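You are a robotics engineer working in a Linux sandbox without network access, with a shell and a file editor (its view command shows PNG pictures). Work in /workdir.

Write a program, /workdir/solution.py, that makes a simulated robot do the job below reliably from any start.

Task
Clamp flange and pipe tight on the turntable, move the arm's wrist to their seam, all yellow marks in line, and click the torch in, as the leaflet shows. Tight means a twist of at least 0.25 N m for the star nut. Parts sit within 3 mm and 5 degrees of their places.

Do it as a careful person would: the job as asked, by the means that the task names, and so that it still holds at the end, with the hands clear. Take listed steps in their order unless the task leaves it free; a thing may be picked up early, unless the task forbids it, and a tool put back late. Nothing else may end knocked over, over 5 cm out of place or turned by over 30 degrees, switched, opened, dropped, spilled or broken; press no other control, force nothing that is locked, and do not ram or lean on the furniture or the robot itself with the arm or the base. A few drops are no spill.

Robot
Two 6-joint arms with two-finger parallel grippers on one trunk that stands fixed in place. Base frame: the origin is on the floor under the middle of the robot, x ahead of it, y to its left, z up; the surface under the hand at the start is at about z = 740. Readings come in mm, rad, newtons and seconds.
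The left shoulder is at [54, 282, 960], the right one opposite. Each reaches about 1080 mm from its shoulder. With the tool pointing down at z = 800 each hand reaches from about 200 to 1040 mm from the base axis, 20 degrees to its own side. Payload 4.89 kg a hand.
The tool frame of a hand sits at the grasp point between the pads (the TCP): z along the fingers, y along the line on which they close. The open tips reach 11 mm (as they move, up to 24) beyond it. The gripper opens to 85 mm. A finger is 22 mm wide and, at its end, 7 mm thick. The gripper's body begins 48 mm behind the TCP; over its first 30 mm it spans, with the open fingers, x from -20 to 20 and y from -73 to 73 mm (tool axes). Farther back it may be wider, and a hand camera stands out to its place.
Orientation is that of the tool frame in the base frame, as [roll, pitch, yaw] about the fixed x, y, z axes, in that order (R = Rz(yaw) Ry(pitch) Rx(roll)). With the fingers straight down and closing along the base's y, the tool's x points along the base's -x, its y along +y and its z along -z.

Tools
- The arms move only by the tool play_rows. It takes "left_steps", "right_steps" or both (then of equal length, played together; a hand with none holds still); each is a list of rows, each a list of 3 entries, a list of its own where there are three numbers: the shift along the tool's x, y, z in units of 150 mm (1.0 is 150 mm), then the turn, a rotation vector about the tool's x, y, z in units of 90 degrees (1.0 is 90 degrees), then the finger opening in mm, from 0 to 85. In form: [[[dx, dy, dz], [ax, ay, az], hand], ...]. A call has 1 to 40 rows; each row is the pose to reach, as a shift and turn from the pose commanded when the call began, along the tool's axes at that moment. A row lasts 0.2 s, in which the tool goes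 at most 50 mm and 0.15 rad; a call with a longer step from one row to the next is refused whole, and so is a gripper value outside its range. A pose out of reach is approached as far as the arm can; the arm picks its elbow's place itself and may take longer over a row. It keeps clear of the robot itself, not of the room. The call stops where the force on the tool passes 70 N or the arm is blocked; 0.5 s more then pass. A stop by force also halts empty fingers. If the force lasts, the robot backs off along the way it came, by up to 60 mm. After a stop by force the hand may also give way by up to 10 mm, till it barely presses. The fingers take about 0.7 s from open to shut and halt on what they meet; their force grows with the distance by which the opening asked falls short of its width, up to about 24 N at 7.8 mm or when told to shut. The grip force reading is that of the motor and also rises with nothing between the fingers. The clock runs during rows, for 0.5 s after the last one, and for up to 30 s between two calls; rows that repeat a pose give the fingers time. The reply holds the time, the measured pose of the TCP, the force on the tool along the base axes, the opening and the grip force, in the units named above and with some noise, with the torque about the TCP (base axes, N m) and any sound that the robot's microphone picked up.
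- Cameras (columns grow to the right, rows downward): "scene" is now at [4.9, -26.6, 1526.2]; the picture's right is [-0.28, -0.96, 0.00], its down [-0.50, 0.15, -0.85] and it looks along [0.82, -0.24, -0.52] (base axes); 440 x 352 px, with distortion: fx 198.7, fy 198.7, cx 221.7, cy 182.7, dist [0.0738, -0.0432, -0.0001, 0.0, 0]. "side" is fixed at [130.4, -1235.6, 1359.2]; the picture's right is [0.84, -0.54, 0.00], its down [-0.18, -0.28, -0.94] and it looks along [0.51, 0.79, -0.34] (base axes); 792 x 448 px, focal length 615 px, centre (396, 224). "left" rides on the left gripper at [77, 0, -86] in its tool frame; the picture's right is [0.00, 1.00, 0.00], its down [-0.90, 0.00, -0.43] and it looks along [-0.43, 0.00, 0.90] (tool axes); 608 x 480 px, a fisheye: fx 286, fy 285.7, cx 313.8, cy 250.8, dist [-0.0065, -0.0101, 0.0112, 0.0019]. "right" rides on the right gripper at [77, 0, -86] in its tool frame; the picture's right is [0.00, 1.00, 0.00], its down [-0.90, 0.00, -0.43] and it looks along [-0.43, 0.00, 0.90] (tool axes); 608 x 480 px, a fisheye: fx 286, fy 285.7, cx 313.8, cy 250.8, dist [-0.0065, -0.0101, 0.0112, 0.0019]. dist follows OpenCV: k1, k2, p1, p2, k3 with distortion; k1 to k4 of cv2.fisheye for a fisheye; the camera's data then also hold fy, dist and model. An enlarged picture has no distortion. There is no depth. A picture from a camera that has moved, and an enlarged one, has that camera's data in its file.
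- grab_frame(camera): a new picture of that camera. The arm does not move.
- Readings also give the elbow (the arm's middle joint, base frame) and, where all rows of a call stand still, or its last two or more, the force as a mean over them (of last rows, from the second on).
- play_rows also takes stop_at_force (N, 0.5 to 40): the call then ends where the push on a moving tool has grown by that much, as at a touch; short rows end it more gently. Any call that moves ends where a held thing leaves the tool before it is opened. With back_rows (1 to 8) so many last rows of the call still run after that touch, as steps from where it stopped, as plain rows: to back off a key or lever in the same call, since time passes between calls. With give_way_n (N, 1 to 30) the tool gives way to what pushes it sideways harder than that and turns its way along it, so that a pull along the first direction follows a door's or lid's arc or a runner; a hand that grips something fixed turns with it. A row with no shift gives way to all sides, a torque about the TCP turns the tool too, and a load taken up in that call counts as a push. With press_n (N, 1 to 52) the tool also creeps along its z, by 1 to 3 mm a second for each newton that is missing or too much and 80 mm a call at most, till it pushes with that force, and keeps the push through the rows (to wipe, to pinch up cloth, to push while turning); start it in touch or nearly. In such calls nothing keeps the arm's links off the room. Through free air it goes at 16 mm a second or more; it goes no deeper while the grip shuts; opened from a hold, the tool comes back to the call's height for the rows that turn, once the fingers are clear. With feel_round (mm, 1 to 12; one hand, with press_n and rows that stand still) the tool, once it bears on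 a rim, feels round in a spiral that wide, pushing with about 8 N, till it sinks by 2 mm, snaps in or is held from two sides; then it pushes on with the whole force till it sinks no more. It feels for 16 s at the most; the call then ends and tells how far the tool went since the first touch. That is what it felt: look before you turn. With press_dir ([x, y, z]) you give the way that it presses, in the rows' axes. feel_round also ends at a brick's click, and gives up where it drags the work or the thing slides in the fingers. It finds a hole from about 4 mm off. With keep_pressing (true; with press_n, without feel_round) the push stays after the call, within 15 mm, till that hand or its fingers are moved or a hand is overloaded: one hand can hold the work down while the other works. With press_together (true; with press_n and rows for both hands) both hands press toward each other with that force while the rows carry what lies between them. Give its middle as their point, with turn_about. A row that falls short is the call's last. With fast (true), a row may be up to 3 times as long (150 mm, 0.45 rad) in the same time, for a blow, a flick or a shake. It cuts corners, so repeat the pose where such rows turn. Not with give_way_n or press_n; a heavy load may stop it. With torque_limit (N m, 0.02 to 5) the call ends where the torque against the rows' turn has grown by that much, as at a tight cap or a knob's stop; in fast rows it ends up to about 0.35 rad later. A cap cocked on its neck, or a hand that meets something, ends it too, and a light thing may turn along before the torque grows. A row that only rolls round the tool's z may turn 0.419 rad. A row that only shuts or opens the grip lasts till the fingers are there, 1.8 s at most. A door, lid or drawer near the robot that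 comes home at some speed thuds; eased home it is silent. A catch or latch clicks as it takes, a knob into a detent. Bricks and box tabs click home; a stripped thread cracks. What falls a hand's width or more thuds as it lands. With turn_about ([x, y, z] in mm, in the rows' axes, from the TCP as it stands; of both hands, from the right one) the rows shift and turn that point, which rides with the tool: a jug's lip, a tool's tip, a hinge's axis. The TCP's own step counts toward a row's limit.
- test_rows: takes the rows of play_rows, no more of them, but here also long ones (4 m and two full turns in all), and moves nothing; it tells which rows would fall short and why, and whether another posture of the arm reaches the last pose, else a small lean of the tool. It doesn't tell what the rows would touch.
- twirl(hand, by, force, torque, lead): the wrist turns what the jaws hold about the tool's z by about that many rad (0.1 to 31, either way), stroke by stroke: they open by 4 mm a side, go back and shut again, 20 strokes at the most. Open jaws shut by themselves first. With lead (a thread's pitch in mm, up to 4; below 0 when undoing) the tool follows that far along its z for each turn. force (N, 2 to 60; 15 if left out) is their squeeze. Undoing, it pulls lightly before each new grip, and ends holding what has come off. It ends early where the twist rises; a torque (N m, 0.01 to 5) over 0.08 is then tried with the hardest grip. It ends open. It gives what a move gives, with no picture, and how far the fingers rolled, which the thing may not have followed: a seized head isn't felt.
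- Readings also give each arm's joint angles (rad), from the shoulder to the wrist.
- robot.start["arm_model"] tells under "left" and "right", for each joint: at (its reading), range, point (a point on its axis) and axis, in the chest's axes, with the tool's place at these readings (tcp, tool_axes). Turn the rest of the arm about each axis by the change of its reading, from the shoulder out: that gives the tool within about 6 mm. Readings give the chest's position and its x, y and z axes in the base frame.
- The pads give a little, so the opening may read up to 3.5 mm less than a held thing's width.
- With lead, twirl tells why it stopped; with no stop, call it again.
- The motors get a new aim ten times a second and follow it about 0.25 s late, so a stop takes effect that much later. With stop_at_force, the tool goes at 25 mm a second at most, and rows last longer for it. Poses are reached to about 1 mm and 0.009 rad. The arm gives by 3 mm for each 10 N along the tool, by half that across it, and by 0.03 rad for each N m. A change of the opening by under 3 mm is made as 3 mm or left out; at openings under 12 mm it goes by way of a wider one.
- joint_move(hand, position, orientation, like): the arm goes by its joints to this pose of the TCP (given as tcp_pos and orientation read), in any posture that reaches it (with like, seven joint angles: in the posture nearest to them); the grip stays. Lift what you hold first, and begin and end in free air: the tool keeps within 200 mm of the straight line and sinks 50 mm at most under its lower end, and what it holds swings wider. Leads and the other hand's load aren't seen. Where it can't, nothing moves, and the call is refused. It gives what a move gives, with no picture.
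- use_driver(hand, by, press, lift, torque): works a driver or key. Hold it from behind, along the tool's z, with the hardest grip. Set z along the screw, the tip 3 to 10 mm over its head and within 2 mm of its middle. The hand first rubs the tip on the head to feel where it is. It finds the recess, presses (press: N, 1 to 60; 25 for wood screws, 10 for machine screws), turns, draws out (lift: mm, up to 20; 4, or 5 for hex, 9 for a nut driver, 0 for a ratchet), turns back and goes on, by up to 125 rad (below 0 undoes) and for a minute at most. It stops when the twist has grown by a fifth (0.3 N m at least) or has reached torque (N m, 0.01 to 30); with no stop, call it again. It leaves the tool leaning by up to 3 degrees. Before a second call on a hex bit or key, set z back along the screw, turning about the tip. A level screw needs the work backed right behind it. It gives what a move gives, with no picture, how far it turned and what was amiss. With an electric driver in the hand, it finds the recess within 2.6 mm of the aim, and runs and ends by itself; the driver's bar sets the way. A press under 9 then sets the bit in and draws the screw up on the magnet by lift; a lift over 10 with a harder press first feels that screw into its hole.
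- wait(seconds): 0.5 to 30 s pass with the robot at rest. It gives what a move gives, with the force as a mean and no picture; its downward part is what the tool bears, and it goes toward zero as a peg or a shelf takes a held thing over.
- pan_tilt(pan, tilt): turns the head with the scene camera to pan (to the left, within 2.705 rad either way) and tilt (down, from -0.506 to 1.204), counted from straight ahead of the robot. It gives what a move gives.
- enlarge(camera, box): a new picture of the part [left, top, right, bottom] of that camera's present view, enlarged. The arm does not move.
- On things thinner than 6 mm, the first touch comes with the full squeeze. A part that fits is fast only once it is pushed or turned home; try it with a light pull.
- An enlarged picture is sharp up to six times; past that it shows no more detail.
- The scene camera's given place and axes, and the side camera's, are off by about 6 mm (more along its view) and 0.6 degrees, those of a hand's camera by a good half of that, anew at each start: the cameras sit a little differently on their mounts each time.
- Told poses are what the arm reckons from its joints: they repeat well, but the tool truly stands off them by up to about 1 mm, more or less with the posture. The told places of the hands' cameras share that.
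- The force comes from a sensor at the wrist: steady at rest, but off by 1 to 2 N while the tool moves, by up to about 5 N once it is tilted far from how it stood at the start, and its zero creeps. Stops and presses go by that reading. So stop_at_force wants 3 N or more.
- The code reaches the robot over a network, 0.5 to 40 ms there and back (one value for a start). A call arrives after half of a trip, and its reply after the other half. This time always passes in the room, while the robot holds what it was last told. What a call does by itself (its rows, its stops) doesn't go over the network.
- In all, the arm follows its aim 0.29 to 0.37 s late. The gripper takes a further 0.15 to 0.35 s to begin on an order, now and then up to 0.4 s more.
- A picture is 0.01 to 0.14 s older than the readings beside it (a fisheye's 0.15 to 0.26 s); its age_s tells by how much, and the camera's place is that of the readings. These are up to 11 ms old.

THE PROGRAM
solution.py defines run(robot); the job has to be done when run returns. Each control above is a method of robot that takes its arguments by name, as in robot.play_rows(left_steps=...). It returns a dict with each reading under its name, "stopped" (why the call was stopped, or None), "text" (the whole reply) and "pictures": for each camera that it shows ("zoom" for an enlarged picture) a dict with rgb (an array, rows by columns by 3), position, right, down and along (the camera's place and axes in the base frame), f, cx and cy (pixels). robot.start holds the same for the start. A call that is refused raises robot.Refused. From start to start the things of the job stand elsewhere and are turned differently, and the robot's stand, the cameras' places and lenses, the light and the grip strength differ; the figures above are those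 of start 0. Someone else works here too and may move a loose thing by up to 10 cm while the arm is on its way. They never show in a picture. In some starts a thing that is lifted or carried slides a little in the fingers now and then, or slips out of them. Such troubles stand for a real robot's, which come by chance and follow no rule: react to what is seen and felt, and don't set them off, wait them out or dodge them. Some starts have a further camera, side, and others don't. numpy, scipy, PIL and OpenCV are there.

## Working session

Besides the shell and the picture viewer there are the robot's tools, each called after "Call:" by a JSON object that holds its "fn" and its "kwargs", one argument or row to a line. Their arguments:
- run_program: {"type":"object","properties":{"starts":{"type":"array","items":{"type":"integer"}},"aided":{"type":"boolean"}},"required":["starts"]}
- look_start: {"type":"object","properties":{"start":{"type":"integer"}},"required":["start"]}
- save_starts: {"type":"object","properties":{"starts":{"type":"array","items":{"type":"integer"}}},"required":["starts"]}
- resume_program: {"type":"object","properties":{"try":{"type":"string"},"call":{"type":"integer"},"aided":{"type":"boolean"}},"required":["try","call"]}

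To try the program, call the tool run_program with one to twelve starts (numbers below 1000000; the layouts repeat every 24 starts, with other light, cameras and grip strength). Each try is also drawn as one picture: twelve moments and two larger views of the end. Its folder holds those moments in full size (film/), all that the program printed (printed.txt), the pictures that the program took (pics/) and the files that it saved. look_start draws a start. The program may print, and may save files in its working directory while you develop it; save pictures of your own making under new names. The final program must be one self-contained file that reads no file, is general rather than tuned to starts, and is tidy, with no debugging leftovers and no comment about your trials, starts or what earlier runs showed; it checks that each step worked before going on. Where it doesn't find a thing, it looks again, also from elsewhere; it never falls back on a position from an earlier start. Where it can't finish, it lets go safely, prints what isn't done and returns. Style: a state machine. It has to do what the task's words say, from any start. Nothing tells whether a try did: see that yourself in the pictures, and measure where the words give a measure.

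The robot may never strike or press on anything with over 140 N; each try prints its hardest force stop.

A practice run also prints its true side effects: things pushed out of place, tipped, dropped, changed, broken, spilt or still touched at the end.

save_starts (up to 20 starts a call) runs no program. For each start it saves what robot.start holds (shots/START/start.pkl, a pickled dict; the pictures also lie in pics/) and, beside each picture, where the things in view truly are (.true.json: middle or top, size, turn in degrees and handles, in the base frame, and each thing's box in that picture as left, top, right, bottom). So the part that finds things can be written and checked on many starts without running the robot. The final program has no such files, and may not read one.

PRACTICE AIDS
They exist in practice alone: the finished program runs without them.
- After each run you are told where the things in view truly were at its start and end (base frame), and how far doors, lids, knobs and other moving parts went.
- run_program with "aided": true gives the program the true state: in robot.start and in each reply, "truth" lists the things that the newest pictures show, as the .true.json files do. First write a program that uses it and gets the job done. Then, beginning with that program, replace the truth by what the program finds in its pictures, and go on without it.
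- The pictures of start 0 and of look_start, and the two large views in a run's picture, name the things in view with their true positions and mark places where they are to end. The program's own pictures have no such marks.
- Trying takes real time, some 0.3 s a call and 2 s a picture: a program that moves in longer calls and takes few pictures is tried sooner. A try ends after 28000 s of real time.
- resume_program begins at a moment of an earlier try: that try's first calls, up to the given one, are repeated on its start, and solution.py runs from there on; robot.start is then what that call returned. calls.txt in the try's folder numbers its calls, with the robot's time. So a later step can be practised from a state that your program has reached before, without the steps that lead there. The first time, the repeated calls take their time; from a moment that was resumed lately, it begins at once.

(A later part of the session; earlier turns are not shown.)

```bash
cd /workdir && ls && wc -l src/*.py && cat src/f_planning.py
```

```text
bak
dev
lst.py
mont.py
my
pics
runs
shots
solution.py
src
start0
  246 src/a_geometry.py
  175 src/b_models.py
  188 src/c_vision.py
  255 src/d_scene.py
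  170 src/e_hand.py
  294 src/f_planning.py
  408 src/g_job.py
 1736 total
# ---------------------------------------------------------------------------- planning

HOVER = 60.0            # how far above a grasp the hand stops to look
PAD_DEPTH = 14.0        # how far the finger tips go past the middle of what they grip
ABOVE_STUD = 18.0
TORCH_OUT = 130.0       # how far out of its seat the torch is lined up


@dataclass
class Grasp:
    hand: Hand
    pose: Pose              # of the tool
    load: Load
    opening: int            # of the fingers on their way in and out


def gripping(frame, slant, along, width, depth=PAD_DEPTH):
    """The tool's pose for a grip across the frame's z axis, slanted against it about the frame's y."""
    R = frame.R @ turn(Y, -slant) @ DOWN
    return Pose(frame.at(along * Z) + (depth - tip_reach(width)) * R[:, 2], R)


def straddles(tool, opening, width, thing, pose):
    """Whether the fingers come down past the thing and shut to that width without meeting the rest of it."""
    def gap(opening, rise):
        hand = tool.shifted(rise * Z)
        return min(clearance(pose.at(thing.points), placed(fingers(round(opening)), hand), 3),
                   clearance(hand.at(hand_cloud(round(opening))), thing.body(pose), 3))

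    return gap(width + 4, 0) > 0 and all(gap(opening, rise) > 2.5 for rise in (0, 10, 20, 35))


def tilt_of(thing, pose):
    """The one of its rests in which the thing is."""
    return min(thing.rests, key=lambda tilt: abs(tilt - angle_between(pose.z, Z)))


def way_out(thing):
    """How far out of its seat the thing is clear of what it slides onto or into."""
    return TORCH_OUT if thing is TORCH else STUD_TOP + ABOVE_STUD - thing.seat


class Planner:
    """Chooses grasps, places and routes that the arms reach and that keep clear of the scene."""

    def __init__(self, scene, right, left):
        self.scene, self.right, self.left = scene, right, left

    def obstacles(self, without=None):
        return self.scene.visible(without) + placed([BENCH_TOP, *BENCH_BACK], self.scene.rig.base)

    @staticmethod
    def room(hand, pose, opening, obstacles, load=None):
        """How far the arm stays from the obstacles at that pose; minus infinity if it can't take it."""
        links = hand.links(pose)
        if links is None:
            return -np.inf
        room = min(clearance(pose.at(hand_cloud(round(opening))), obstacles),
                   clearance(links, obstacles, LINK_RADIUS + 30) - LINK_RADIUS)
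        return min(room, clearance((pose @ load.pose).at(load.thing.points), obstacles)) if load else room

    def room_from_above(self, hand, pose, opening, without):
        """The least room on the way straight up from the pose into the open, floors aside."""
        obstacles = [item for item in self.obstacles(without) if item[0] not in FLOORS]
        least = np.inf
        for rise in np.arange(0, 240, 30):
            room = self.room(hand, pose.shifted(rise * Z), opening, obstacles)
            least = min(least, room)
            if room < 0 or room > 22 and rise >= HOVER:
                break
        return least

    def above_floors(self, pose, openings):
        """Whether the finger tips stay clear of the bench and what is flat on it, at all these openings."""
        tips = np.vstack([cloud(placed(fingers(round(opening))[1::3], pose)) for opening in openings])
        return clearance(tips, [item for item in self.obstacles() if item[0] in FLOORS], 3) > 1.7

    # routes

    @staticmethod
    def exits(hand, pose):
        """The pose, and poses above it: drawn back or leaned, if that is needed to be within reach."""
        back, roll = unit((hand.shoulder - pose.p) * [1, 1, 0]), np.clip(hand.roll(pose), 1 - MOST_ROLL, MOST_ROLL - 1)
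        poses = [pose]
        for height in (h for h in (110, 170, 240, 300, 360, 420) if BENCH + h > pose.p[2]):
            for shift, lean in ((0, 3), (10, 0)):
                ways = (hand.rolled(on_bench(pose.p + k * shift * back, height), turn(cross(Z, back), k * lean) @ pose.z, roll)
                        for k in range(20))
                way = next((way for way in ways if hand.reaches(way.shifted(6 * Z))), None)
                if way and not np.array_equal(way.p, poses[-1].p):
                    poses.append(way)
        return poses

    def route(self, hand, goal):
        """The poses by which the hand gets to the goal."""
        start, obstacles = hand.aim, self.obstacles()

        def room(pose):
            return self.room(hand, pose, max(hand.opening, hand.grip), obstacles, hand.load)

        def free(pose, margin):
            """Close to or straight above an end of the route, what room that end has will do."""
            for end, end_room in ends:
                if length(pose.p - end.p) < 45 or length((pose.p - end.p)[:2]) < 25:
                    margin = min(margin, end_room - 1, max(end_room / 2, 3))
            return room(pose) >= margin

        @functools.lru_cache(maxsize=None)
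        def passable(a, b, margin):
            return all(free(pose, margin) for pose in hand.between(a, b, 15))

        ends, routes = [(start, room(start)), (goal, room(goal))], []
        for up, down in itertools.product(self.exits(hand, start), self.exits(hand, goal)):
            middle = hand.rolled((up.p + down.p) / 2, unit(up.z + down.z), (hand.roll(up) + hand.roll(down)) / 2)
            front = middle.shifted((self.scene.rig.base.p[0] - 320 - middle.p[0]) * X)
            routes += [list(dict.fromkeys(way)) for way in ([start, up, down, goal], [start, up, front, down, goal])]
        routes.sort(key=lambda way: sum(30 + length(b.p - a.p) for a, b in zip(way, way[1:])))
        for margin, way in itertools.product((22, 12, 6), routes):
            legs = list(zip(way, way[1:]))
            if all(passable(a, b, margin) for a, b in legs[:1] + legs[::-1]):
                return way[1:] or [goal]
        raise Mishap(f"there is no free way for the {hand.side} hand")

    # grasps

    def grasps(self, hand, thing, pose, grips):
        """The grasps by which the hand can take the thing where it is, the easiest first.

        Each of the grips is a slant, a place along the thing's axis and the thing's width there.
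        """
        frames = [(about_axis(pose, bearing), 0) for bearing in range(0, 360, 15)]
        if tilt_of(thing, pose) % 180:
            level = unit(cross(Z, pose.z))
            pose = Pose(pose.p, np.array([cross(level, pose.z), level, pose.z]).T)
            ends = [pose, pose.turned(180 * Z, pose.at(thing.middle))] if thing in REVERSIBLE else [pose]
            frames = [(about_axis(end, side + lean), 6 * abs(lean))
                      for end in ends for side in (0, 180) for lean in (0, 8, -8, 16, -16)]
        options = []
        for (rank, grip), (frame, penalty) in itertools.product(enumerate(grips), frames):
            tool = gripping(frame, *grip)
            if tool.z[2] < -0.4 and hand.reaches(tool):
                cost = 25 * rank + penalty + 0.2 * abs(hand.roll(tool)) + 0.1 * angle_of(hand.aim.R.T @ tool.R)
                options.append((cost, frame, grip))
        options.sort(key=lambda option: option[0])
        for spare, margin, least_depth in ((22, 14, 8), (22, 7, 6), (14, 4, 3)):
            for _, frame, (slant, along, width) in options:
                opening, most_depth = min(round(width + spare), 85), PAD_DEPTH
                if abs(slant) < 70 and thing is not TORCH:
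                    rise = along - 2 - 11 * abs(np.sin(np.radians(slant)))
                    most_depth = min(PAD_DEPTH, rise / np.cos(np.radians(slant)))
                tools = (gripping(frame, slant, along, width, d) for d in np.arange(most_depth, least_depth - 0.1, -1))
                tool = next((tool for tool in tools if self.above_floors(tool, (width, opening))
                             and straddles(tool, opening, width, thing, frame)), None)
                if tool and self.room_from_above(hand, tool, opening, thing) > margin:
                    yield Grasp(hand, tool, Load(thing, tool.inverse() @ frame, width), opening)

    def final_grasp(self, thing, pose):
        """A grasp in which the right hand can fit the thing, or None."""
        if tilt_of(thing, pose) != thing.rests[0]:
            return None
        grasps = self.grasps(self.right, thing, pose, [(*grip, thing.width) for grip in thing.grips])
        return next((grasp for grasp in itertools.islice(grasps, 30) if self.delivery(grasp.load)), None)

    def turning_grasps(self, thing, pose, tilt):
        """Grasps, by either hand, that take the thing from where it is and suit a turn to that tilt."""
        now = tilt_of(thing, pose)
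        if now == 0:
            grips = [(*grip, thing.width) for grip in (*thing.grips, *((k, thing.grips[0][1]) for k in (0, 25, 38)))]
        else:
            leans = {slant: max(abs(slant - now), abs(slant - tilt)) for slant in range(0, 181, 15)}
            grips = [(sign * slant, *waist) for waist in thing.waists for slant in sorted(leans, key=leans.get)
                     for sign in (1, -1) if leans[slant] < 70]
        for hand in (self.right, self.left):
            yield from itertools.islice(self.grasps(hand, thing, pose, grips), 6)

    def leads_on(self, thing, pose):
        """Whether the thing can be fitted from that pose, or else be turned closer to upright."""
        if nearer := [tilt for tilt in thing.rests if tilt < tilt_of(thing, pose)]:
            return any(any(self.turning_grasps(thing, pose, tilt)) for tilt in nearer)
        return bool(self.final_grasp(thing, pose))

    def transfer(self, thing):
        """A grasp, and a place to set the thing down at, that bring it closer to being fitted."""
        pose = self.scene.loose[thing]
        for tilt in (tilt for tilt in thing.rests if tilt <= tilt_of(thing, pose)):
            for grasp in self.turning_grasps(thing, pose, tilt):
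                if place := self.placement(grasp.hand, grasp.load, tilt, pose.p):
                    return grasp, place
        raise Mishap(f"neither hand can take the {thing.name} where it is")

    def placement(self, hand, load, tilt, near):
        """The tool's pose at which the load rests at that tilt on a free spot of the bench, or None."""
        thing, base = load.thing, self.scene.rig.base
        obstacles = [item for item in self.obstacles(thing) if item[0] is not BENCH_TOP]
        spots = [base.at([x, y, 0]) for x in range(-280, 0, 35) for y in range(-330, 560, 35)]
        spots = [spot for spot in spots if 500 < length((spot - self.right.shoulder)[:2]) < 880]
        spots.sort(key=lambda spot: length(spot - near))
        for margin, spot in itertools.product((42, 25), spots):
            if clearance(spot[None] + 10 * Z, obstacles, 200) < margin + thing.width / 2:
                continue
            options = []
            for yaw, bearing in itertools.product(range(0, 360, 30), range(0, 360, 8) if tilt % 180 else (0,)):
                pose = thing.resting(spot, tilt, yaw, bearing)
                pose = pose.shifted((spot - pose.at(thing.middle)) * [1, 1, 0])
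                tool = pose @ load.pose.inverse()
                if tool.z[2] < -0.35 and abs(tool.y[2]) < 0.1 and hand.reaches(tool):
                    options.append((abs(hand.roll(tool)), pose, tool))
            opening = min(load.width + 18, 85)
            for _, pose, tool in sorted(options, key=lambda option: option[0]):
                if (self.rests_freely(thing, pose, obstacles, margin)
                        and self.above_floors(tool.shifted(2 * Z), (load.width, opening))
                        and self.room_from_above(hand, tool, opening, thing) > 12
                        and straddles(tool, opening, load.width, thing, pose) and self.leads_on(thing, pose)):
                    return tool
        return None

    def rests_freely(self, thing, pose, obstacles, margin):
        points = pose.at(thing.points)
        inside = BENCH_TOP.low[:2] + 35 < self.scene.rig.base.local(points)[:, :2]
        return inside.all() and clearance(points, obstacles, margin) >= margin

    # fitting

    def withdrawn(self, seated, load, distance):
        """The tool's pose at which the load is that far out of its seat."""
        tool = seated.shifted(distance * self.scene.seat(load.thing).z)
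        return self.right.eased(tool, (tool @ load.pose).p) if load.thing is NUT else tool

    def delivery(self, load):
        """The tool's pose at which the load is seated, and how far short of it the hand has to stop."""
        thing, hand = load.thing, self.right
        seat, out = self.scene.seat(thing), way_out(thing)
        near = [TURNTABLE, SOCKET] + [shape for part in self.scene.fitted for shape in part.shapes]
        obstacles = [item for item in self.obstacles(thing) if item[0] not in near]
        tools = [about_axis(seat, bearing) @ load.pose.inverse() for bearing in range(0, 360, 10)]
        if thing is TORCH:
            tools.sort(key=lambda tool: angle_between(tool.z, self.scene.rig.base.R @ [0.75, -0.3, -0.6]))
        else:
            tools.sort(key=lambda tool: abs(hand.roll(tool)))
        stud_top = self.scene.rig.stud.at(ring(5, STUD_TOP, 8)[0])
        for tool in tools[:20]:
            poses = [self.withdrawn(tool, load, k * out) for k in (1, 0, 0.3, 0.6)]
            poses += [tool.shifted(-HOVER * tool.z)] * (thing is TORCH)
            if tool.z[2] < -0.25 and all(
                    self.room(hand, pose, min(load.width + 16, 85), obstacles) > 8 for pose in poses):
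                blocked = (rise for rise in np.arange(out, -0.5, -1) if clearance(
                    stud_top, placed(fingers(round(load.width)), tool.shifted(rise * seat.z))) < 2.5)
                short = next(blocked, -1) + 1
                if thing is TORCH or short < max(thing.guide - thing.seat - 8, 1):
                    return tool, short
        return None

    def knob_path(self, joint):
        """The tool's pose as a function of the joint's angle, for a grasp that suits the whole turn."""
        rig, hand = self.scene.rig, self.right
        angles = np.linspace(rig.angles[joint.index], joint.goal, 7)
        rigs = [rig.bent(joint, angle) for angle in angles]
        others = rig.fixed() + self.scene.stack() + self.scene.clutter()
        options = []
        for slant, bearing in itertools.product(range(-120, 121, 10), range(0, 360, 15)):
            grip = gripping(Pose(R=turn(Z, bearing)), slant, joint.grip, joint.width)
            tools = [bent.knobs[joint.index] @ grip for bent in rigs[::3]]
            if all(tool.z[2] < -0.55 for tool in tools):
                cost = sum(angle_between(tool.z, -Z) + 0.1 * abs(hand.roll(tool)) for tool in tools)
                options.append((cost, grip))
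        options.sort(key=lambda option: option[0])
        for margin, (_, grip) in itertools.product((14, 9, 5), options):
            tools = [bent.knobs[joint.index] @ grip for bent in rigs]
            poses = list(zip(rigs, tools)) + [(rigs[k], tools[k].shifted(-HOVER * tools[k].z)) for k in (0, -1)]
            rolls = [hand.roll(tool) for tool in tools]
            if np.abs(np.diff(rolls)).max() < 90 and all(
                    self.room(hand, tool, joint.width + 22,
                              others + [item for item in self.scene.arm(bent) if item[0] not in (joint.knob, HANDLE_STEM)]) > margin
                    and hand.reaches(tool, spare=6) for bent, tool in poses):
                return lambda angle: rig.bent(joint, angle).knobs[joint.index] @ grip
        raise Mishap(f"the {joint.name}'s knob is out of reach")

    def press_pose(self):
        """The tool's pose at which the shut fingers bear on the top of the torch's collar.

        That spot is right above the wrist's axis, so a push straight down turns no joint.
        """
        socket, hand = self.scene.rig.socket, self.right
        ahead = unit(-socket.z * [1, 1, 0])
        edge = socket.p + COLLAR_TOP @ np.array([ahead, Z])
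        obstacles = [item for item in self.obstacles(TORCH) if item[0] is not SOCKET]
        for side in (-1, 1):
            R = np.array([side * ahead, side * cross(ahead, Z), -Z]).T
            tool = Pose(edge + 11 * ahead + tip_reach(0) * Z + 3.5 * R[:, 1], R)
            if all(self.room(hand, tool.shifted(rise * Z), 0, obstacles) > 6 for rise in (0, 30)):
                return tool
        raise Mishap("the torch's collar is out of reach")
```

```bash
cd /workdir && cat src/a_geometry.py src/b_models.py
```

```text
"""Sets up the pipe-weld trainer as its leaflet shows.

The mandrel, flange, pipe, washer and star nut go onto the turntable's stud, the nut is
tightened, the wrist, forearm and upper arm are turned to their yellow marks, and the torch is
clicked into the wrist. Things are found by fitting their outlines to the pictures of the hand
cameras. Lengths are in mm, angles in degrees, and "height" counts from the bench top.
"""
import collections
import functools
import itertools
from dataclasses import dataclass

import cv2
import numpy as np
from scipy.spatial.transform import Rotation

X, Y, Z = np.eye(3)
BENCH = 740.0


# ---------------------------------------------------------------------------- geometry

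def length(v):
    return np.sqrt(np.einsum("...i,...i", v, v))


def unit(v):
    v = np.asarray(v, float)
    return v / (length(v)[..., None] + 1e-12)


def cross(a, b):
    return np.array([a[1] * b[2] - a[2] * b[1], a[2] * b[0] - a[0] * b[2], a[0] * b[1] - a[1] * b[0]])


def spin(vector):
    """The rotation matrix of a rotation vector in degrees."""
    return cv2.Rodrigues(np.radians(np.asarray(vector, float)))[0]


def turn(axis, angle):
    return spin(unit(axis) * angle)


def angle_between(a, b):
    return np.degrees(np.arccos(np.clip(unit(a) @ unit(b), -1, 1)))


def angle_of(R):
    return np.degrees(np.arccos(np.clip((np.trace(R) - 1) / 2, -1, 1)))


def swing(a, b):
    """The rotation vector that takes direction a to direction b by the shortest way."""
    return unit(cross(a, b)) * angle_between(a, b)


def on_bench(point, height=0.0):
    return np.array([point[0], point[1], BENCH + height])


class Pose:
    def __init__(self, p=(0, 0, 0), R=np.eye(3)):
        self.p, self.R = np.asarray(p, float), R
        self.x, self.y, self.z = R.T

    def __matmul__(self, other):
        return Pose(self.at(other.p), self.R @ other.R)

    def at(self, local):
        return self.p + np.asarray(local, float) @ self.R.T

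    def local(self, points):
        return (points - self.p) @ self.R

    def inverse(self):
        return Pose(-self.p @ self.R, self.R.T)

    def shifted(self, shift):
        return Pose(self.p + shift, self.R)

    def turned(self, vector, about):
        R = spin(vector)
        return Pose(about + R @ (self.p - about), R @ self.R)


def about_axis(pose, bearing):
    return pose @ Pose(R=turn(Z, bearing))


# ---------------------------------------------------------------------------- shapes
# A body is a list of (shape, pose). Each shape answers in its own frame.

def ring(radius, height, count, lobes=0.0):
    """Points and tangents round a circle, or round a six-lobed star with notches that deep."""
    angle = (np.arange(count + 1)[:, None] + [0, 0.01]) * 2 * np.pi / count
    r = radius - lobes * (1 - np.abs(np.cos(3 * angle)))
    points = np.stack([r * np.cos(angle), r * np.sin(angle), np.full_like(r, height)], -1)[:-1]
    return points[:, 0], unit(points[:, 1] - points[:, 0])


class Lathe:
    """A solid of revolution about z, given by (height, radius) pairs from the bottom up."""

    def __init__(self, colour, profile, bores=(), lobes=0.0):
        self.colour, self.lobes = colour, lobes
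        bottom, top = profile[0][0], profile[-1][0]
        spans = [(*a, *b) for a, b in zip(profile, profile[1:]) if b[0] > a[0]]
        self.walls = [s for s in spans if s[2] - s[0] >= 4 and not lobes]
        self.cores = [(h0, h1, min(r0, r1) - lobes) for h0, r0, h1, r1 in spans]
        self.hulls = np.array([(h0, h1, max(r0, r1)) for h0, r0, h1, r1 in spans])
        self.middle = Z * (bottom + top) / 2
        self.extent = np.hypot((top - bottom) / 2, self.hulls[:, 2].max())
        path = np.array([(bottom, 0), *profile, (top, 0)], float)
        circles = [b for a, b, c in zip(path, path[1:], path[2:]) if angle_between(b - a, c - b) > 35]
        circles += [(h, r) for r in bores for h in (bottom, top)]
        self.rims = [ring(r, h, int(np.clip(3 * r, 16, 72)), lobes) for h, r in circles if r > 2]
        skin = []
        for h0, r0, h1, r1 in spans:
            count = round((h1 - h0) / 7)
            for t in (np.arange(count) + 0.5) / max(count, 1):
                points = ring(r0 + t * (r1 - r0) - lobes / 2, h0 + t * (h1 - h0), 12)[0]
                skin.append((points, unit(points * [1, 1, 0])))
        inner = max((r for r in bores if r < profile[-1][1] - 4), default=0)    # a thin tube's mouth counts as a face
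        faces = [(bottom, inner, profile[0][1]), (top, profile[-1][1], inner)]
        faces += [(a[0], a[1], b[1]) for a, b in zip(profile, profile[1:]) if a[0] == b[0]]
        for h, below, above in faces:
            if abs(below - above) > 3:
                skin.append((ring((below + above) / 2, h, 12)[0], np.tile(Z * np.sign(below - above), (12, 1))))
        self.skin = [np.vstack(column) for column in zip(*skin)]

    def edges(self, eye):
        lines = []
        for points, tangents in self.rims:
            facing = ((eye - points) * np.cross(tangents, Z)).sum(1) > 0
            near_end = (points[:, 2] > self.middle[2]) == (eye[2] > self.middle[2])
            lines.append((points[facing | near_end], tangents[facing | near_end]) if self.lobes else (points, tangents))
        azimuth, distance = np.arctan2(eye[1], eye[0]), np.hypot(eye[0], eye[1]) + 1e-9
        for h0, r0, h1, r1 in self.walls:
            cosine = (r0 + (r1 - r0) * (eye[2] - h0) / (h1 - h0)) / distance
            if abs(cosine) < 0.97:
                t = np.linspace(0.1, 0.9, int(np.clip((h1 - h0) / 2, 3, 20)))[:, None]
                for a in azimuth + np.arccos(cosine) * np.array([1, -1]):
                    out = np.array([np.cos(a), np.sin(a), 0])
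                    along = (r1 - r0) * out + (h1 - h0) * Z
                    lines.append((r0 * out + h0 * Z + t * along, np.tile(unit(along), (len(t), 1))))
        return [np.vstack(column) for column in zip(*lines)]

    def hides(self, points, eye):
        ray = eye - points + 1e-9
        a, b = (ray[:, :2] ** 2).sum(1), (ray[:, :2] * points[:, :2]).sum(1)
        c = (points[:, :2] ** 2).sum(1)
        hidden = np.zeros(len(points), bool)
        for h0, h1, r in self.cores:
            root = np.sqrt(np.maximum(b * b - a * (c - (r - 0.25) ** 2), 0))
            ends = (np.array([[h0 + 0.25], [h1 - 0.25]]) - points[:, 2]) / ray[:, 2]
            enter = np.maximum(np.maximum((-b - root) / a, ends.min(0)), 0)
            hidden |= enter < np.minimum(np.minimum((-b + root) / a, ends.max(0)), 1)
        return hidden

    def distance(self, points):
        h0, h1, r = self.hulls.T[:, :, None]
        side = np.hypot(points[:, 0], points[:, 1]) - r
        end = np.maximum(h0 - points[:, 2], points[:, 2] - h1)
        outside = np.hypot(np.maximum(side, 0), np.maximum(end, 0))
        return (outside + np.minimum(np.maximum(side, end), 0)).min(0)

    def cloud(self):
        return np.vstack([ring(r, h, 12)[0] for h0, h1, r in self.hulls
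                          for h in np.linspace(h0, h1, 2 + int((h1 - h0) / 12))])


class Block:
    """A box between two corners. Only the rim of its top counts as an outline, and only if asked."""

    def __init__(self, colour, xs, ys, zs, outlined=False):
        self.colour, self.outlined = colour, outlined
        self.low, self.high = np.sort(np.array([xs, ys, zs], float)).T
        self.middle, self.extent = (self.low + self.high) / 2, length(self.high - self.low) / 2
        top = np.array([self.low + (self.high - self.low) * [u, v, 1]
                        for u in (0.1, 0.3, 0.7, 0.9) for v in (0.1, 0.3, 0.7, 0.9)])
        self.skin = [top, np.tile(Z, (len(top), 1))]

    def edges(self, eye):
        corners = self.low + (self.high - self.low) * np.array([[0, 0, 1], [1, 0, 1], [1, 1, 1], [0, 1, 1]])
        t = np.linspace(0.05, 0.95, 30 if self.outlined else 0)[:, None]
        lines = [(a + t * (b - a), np.tile(unit(b - a), (len(t), 1)))
                 for a, b in zip(corners, np.roll(corners, 1, 0))]
        return [np.vstack(column) for column in zip(*lines)]

    def hides(self, points, eye):
        ends = (np.array([self.low + 0.25, self.high - 0.25])[:, None] - points) / (eye - points + 1e-9)
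        return np.maximum(ends.min(0).max(1), 0) < np.minimum(ends.max(0).min(1), 1)

    def distance(self, points):
        beyond = np.maximum(self.low - points, points - self.high)
        return length(np.maximum(beyond, 0)) + np.minimum(beyond.max(1), 0)

    def cloud(self):
        counts = 2 + ((self.high - self.low) / 13).astype(int)
        grid = np.array(list(itertools.product(*map(range, counts)))) / (counts - 1)
        return self.low + grid[((grid == 0) | (grid == 1)).any(1)] * (self.high - self.low)


def placed(shapes, pose=Pose()):
    return [(shape, pose) for shape in shapes]


def cloud(body):
    return np.vstack([pose.at(shape.cloud()) for shape, pose in body])


def bounds(body):
    """The middles and radii of balls round the body's shapes."""
    return (np.array([pose.p + pose.R @ shape.middle for shape, pose in body]),
            np.array([shape.extent for shape, _ in body]))


def hidden(points, eye, body):
    """Which of the points the body hides from the eye."""
    result = np.zeros(len(points), bool)
    if len(points):
        rays = unit(points - eye)
        mean = unit(rays.mean(0))
        fan = np.arccos(min((rays @ mean).min(), 1))
        middles, extents = bounds(body)
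        ways = middles - eye
        sizes = extents / length(ways)
        near = (sizes >= 1) | (np.arccos(np.clip(unit(ways) @ mean, -1, 1)) < fan + np.arcsin(np.minimum(sizes, 1)))
        for shape, pose in itertools.compress(body, near):
            result |= shape.hides(pose.local(points), pose.local(eye))
    return result


def clearance(points, body, enough=30.0):
    """The least distance from the points to the body, up to a distance that is enough."""
    middles, extents = bounds(body)
    gaps = np.sqrt(np.maximum((points ** 2).sum(1) - 2 * middles @ points.T + (middles ** 2).sum(1)[:, None], 0))
    gaps -= extents[:, None]
    least = enough
    for (shape, pose), gap, nearest in zip(body, gaps, gaps.min(1)):
        if nearest < least:
            least = min(least, shape.distance(pose.local(points[gap < least])).min())
    return least


# ---------------------------------------------------------------------------- the hand

CAMERA = Pose([76.7, 0, -86], np.array([[0, 1, 0], [-0.9026, 0, -0.4305], [-0.4305, 0, 0.9026]]).T)
HOUSING = [Block(None, (-28, 28), (-50, 50), (-100, -80)),
           Block(None, (66, 102), (-14, 14), (-128, -88)),
           Block(None, (-57, -25), (-20, 20), (-128, -83)),
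           Lathe(None, [(-300, 60), (-190, 60), (-190, 42), (-100, 42)])]


def tip_reach(opening):
    """How far the finger tips stand beyond the TCP."""
    return np.interp(opening, [0, 15, 27, 40, 58, 70, 85], [24.4, 24.7, 24, 22.7, 19.7, 16.5, 11.2])


@functools.lru_cache(maxsize=None)
def fingers(opening):
    tip, half = tip_reach(opening), opening / 2
    shapes = [Block(None, (-21, 21), (-63 - opening / 8, 63 + opening / 8), (-90, -47))]
    for side in (1, -1):
        shapes += [Block(None, (-11, 11), (side * half, side * (half + 8)), (tip - 18, tip)),
                   Block(None, (-11, 11), (side * half, side * (half + 13)), (tip - 38, tip - 18)),
                   Block(None, (-20, 20), (side * (half + 1), side * min(half + 34, 73)), (-48, tip - 38))]
    return shapes


@functools.lru_cache(maxsize=None)
def hand_cloud(opening):
    return cloud(placed(fingers(opening) + HOUSING))


# ---------------------------------------------------------------------------- the loose things

@dataclass(frozen=True, eq=False)
class Thing:
    """A loose thing. Its z axis points up when it is in place; the torch's points to its tail."""
    name: str
    shapes: list
    colour: str             # what gives it away on the bench
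    cue: float              # where along its axis that colour is
    width: float            # across the place where it is gripped to be fitted
    waists: tuple           # where along its axis it can be gripped when it lies, and how wide it is there
    rests: tuple            # the tilts at which it can come to rest, the wanted one first
    grips: tuple = ()       # the grips in which it is fitted: the fingers' slant and place along its axis
    seat: float = 0.0       # its height on the turntable
    guide: float = 0.0      # the height of the top of what it slides onto
    bearings: tuple = (0,)  # the turns about its axis that look different

    def body(self, pose):
        return placed(self.shapes, pose)

    def points(self):
        return cloud(placed(self.shapes))

    def middle(self):
        return (self.points.min(0) + self.points.max(0)) / 2

    def radius(self):
        return length(self.points - self.middle).max()

    def resting(self, point, tilt, yaw=0.0, bearing=0.0):
        """Its pose when it rests at that tilt with its cue over the point."""
        R = turn(Z, yaw) @ turn(Y, tilt) @ turn(Z, bearing)
        return Pose(point - self.cue * R[:, 2] * [1, 1, 0] - Z * (self.points @ R[2]).min(), R)


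STUD_TOP = 160.5
MANDREL = Thing("mandrel", [Lathe("copper", [(0, 23.4), (0.5, 23.9), (7.5, 23.9), (8, 23.4), (8, 13.3), (34, 13.3),
                                            (36, 11.3)], [5.25])],
                "copper", cue=14, width=26.7, waists=((24, 26.7),), rests=(0, 112, 180),
                grips=((25, 29), (12, 39), (0, 39)), seat=67, guide=STUD_TOP)
FLANGE = Thing("flange", [Lathe("steel", [(0, 28.4), (0.5, 28.9), (11.5, 28.9), (12, 28.4)], [13.6])],
               "steel", cue=6, width=58, waists=((14, 58),), rests=(0, 90),
               grips=((25, 16), (32, 16), (12, 16), (0, 16)), seat=75, guide=103)
PIPE = Thing("pipe", [Lathe("iron", [(0, 16.8), (50, 16.8)], [13.6])],
             "iron", cue=25, width=33.7, waists=((25, 33.7),), rests=(0, 90),
             grips=((12, 34), (25, 34), (0, 34)), seat=87, guide=103)
WASHER = Thing("washer", [Lathe("brass", [(0, 19.45), (0.5, 19.95), (9.5, 19.95), (10, 19.45)], [5.25])],
               "brass", cue=5, width=40, waists=((14, 40),), rests=(0, 90),
               grips=((12, 16), (0, 16), (25, 16)), seat=137, guide=STUD_TOP)
NUT = Thing("star nut", [Lathe("red", [(15, 21.2), (27.7, 21.2), (29, 19.5), (30, 14)], lobes=3.5),
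                         Lathe("red", [(0, 10.9), (15, 10.9)], [5])],
            "red", cue=18, width=39.5, waists=((22, 39.5), (6, 21.8)), rests=(0, 60, 90, 180),
            grips=((0, 21),), seat=147, guide=STUD_TOP, bearings=(0, 10, 20, 30, 40, 50))
TORCH = Thing("torch", [Lathe("copper", [(-115, 0.6), (-100, 2.5), (-100, 6.1), (-86, 8.95), (-56, 8.95)]),
                        Lathe("steel", [(-56, 7.05), (-40, 7.05), (-40, 8), (-34, 11), (0, 11), (0, 15.95),
                                        (7.1, 15.95)]),
                        Lathe("iron", [(7.1, 13.45), (62, 13.45), (70, 10.2)]), Lathe("brass", [(70, 6.8), (76, 6.8)])],
              "copper", cue=-76, width=26.9, waists=((28, 26.9), (50, 26.9), (-22, 22), (-68, 17.9)), rests=(90,),
              guide=60, grips=tuple((slant, along) for along in (28, 42, 55) for slant in (90, 75, 105, 60, 120)))
PARTS = [MANDREL, FLANGE, PIPE, WASHER, NUT]
REVERSIBLE = [FLANGE, PIPE, WASHER]

STAND = Thing("torch stand", [Lathe("iron", [(4, 18), (122, 18)], [12.8]), Block(None, (-12, 12), (-52, 52), (0, 7)),
                              Block("plate", (-30, 30), (-30, 30), (0, 4), outlined=True)],
              "iron", cue=0, width=36, waists=(), rests=(0,))
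LEAFLET = [Block("paper", (0, 298), (-210, 210), (-3, 0), outlined=True)]


# ---------------------------------------------------------------------------- the rig

STUD = Pose([-100, 210, 0])
PLATE = Block("plate", (-170, 45), (-50, 285), (0, 8), outlined=True)
COLUMN = Lathe(None, [(8, 34), (21, 34), (21, 18), (180.5, 18), (180.5, 35.5), (187.3, 35.5)])
DRIVE = [Block("green", (-50, 50), (-50, 50), (8, 54)), Block(None, (50, 125), (-21, 21), (8, 52))]
TURNTABLE = Lathe(None, [(58.5, 44.8), (67, 44.8), (67, 4.85), (STUD_TOP - 1, 4.85), (STUD_TOP, 4)])
HUB = Lathe("teal", [(188, 22), (215, 22)])
UPPER_LINK = Block("teal", (0, 120), (-14, 14), (191, 213))
ELBOW = [Lathe("teal", [(148, 20.5), (180.5, 20.5)]), Lathe(None, [(180.5, 35.5), (187.3, 35.5)]),
         Block("teal", (0, 60), (-11, 11), (150, 172))]
WRIST_DIAL = [Lathe(None, [(-40.5, 18), (-32, 18)]), Lathe("teal", [(-32, 18), (-22, 18)])]
SOCKET = Lathe("teal", [(-15, 18), (15, 18)], [12.6])
HANDLE_STEM = Lathe(None, [(18, 3.5), (36, 3.5)])
UPPER_KNOB = Lathe("red", [(215, 8), (224, 11), (249.3, 11), (252.3, 8)])
FORE_KNOB = Lathe("red", [(172, 8), (181, 11), (207, 11), (210, 8)])
WRIST_KNOB = Lathe("red", [(36, 6.5), (37.5, 8), (68.5, 8), (70, 6.5)])
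COLLAR_TOP = np.array([-8.0, 27.9])     # of the torch in the socket: ahead of and above the wrist's axis
BENCH_TOP = Block(None, (-345, 390), (-480, 780), (-40, 0))
FLOORS = [BENCH_TOP, PLATE, *STAND.shapes[1:]]
BENCH_BACK = [Block(None, (240, 390), (-480, 780), (0, 120)), Block(None, (370, 400), (-480, 780), (0, 500))]


@dataclass(frozen=True, eq=False)
class Joint:
    name: str
    index: int
    goal: float             # where its yellow marks are in line
    detents: range
    knob: Lathe
    width: float
    grip: float             # how far along the knob's axis it is gripped
    lag: float              # how far it stays behind the hand that turns it


DETENT_PULL = 2.0           # from how far a detent draws its joint in
WRIST = Joint("wrist", 2, 45, range(0, 61, 15), WRIST_KNOB, width=16, grip=54, lag=2)
FOREARM = Joint("forearm", 1, 90, range(15, 121, 15), FORE_KNOB, width=22, grip=202, lag=3)
UPPER_ARM = Joint("upper arm", 0, 0, range(-15, 106, 15), UPPER_KNOB, width=22, grip=240, lag=0.3)
JOINTS = [UPPER_ARM, FOREARM, WRIST]


class Rig:
    """The turntable and the teaching arm, with the origin on the bench under the column."""

    def __init__(self, base, angles):
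        self.base, self.angles = base, np.array(angles, float)
        self.stud = base @ STUD
        self.upper = base @ Pose(R=turn(Z, 90 + angles[0]))
        self.fore = self.upper @ Pose([120, 0, 0], turn(Z, angles[1]))
        self.socket = self.fore @ Pose([100, 0, 161], turn(X, -angles[2]))
        self.knobs = [self.upper @ Pose([120, 0, 0]), self.fore @ Pose([48.2, 0, 0]),
                      self.socket @ Pose(R=turn(X, -90))]
        self.hinges = [(base.p, base.z), (self.fore.p, base.z), (self.socket.p, -self.socket.x)]

    def changed(self, shift=np.zeros(3), yaw=0.0, bends=np.zeros(3)):
        return Rig(Pose(self.base.p + shift, turn(Z, yaw) @ self.base.R), self.angles + bends)

    def bent(self, joint, angle):
        return self.changed(bends=np.eye(3)[joint.index] * (angle - self.angles[joint.index]))

    def fixed(self):
        return placed([PLATE, COLUMN], self.base) + placed([TURNTABLE, *DRIVE], self.stud)

    def arm(self):
        return (placed([HUB, UPPER_LINK], self.upper) + placed([HUB, *ELBOW], self.fore)
                + placed(WRIST_DIAL, self.socket @ Pose(R=turn(Y, 90)))
                + [(SOCKET, self.socket), (HANDLE_STEM, self.knobs[2])]
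                + [(joint.knob, pose) for joint, pose in zip(JOINTS, self.knobs)])

    def body(self):
        return self.fixed() + self.arm()
```

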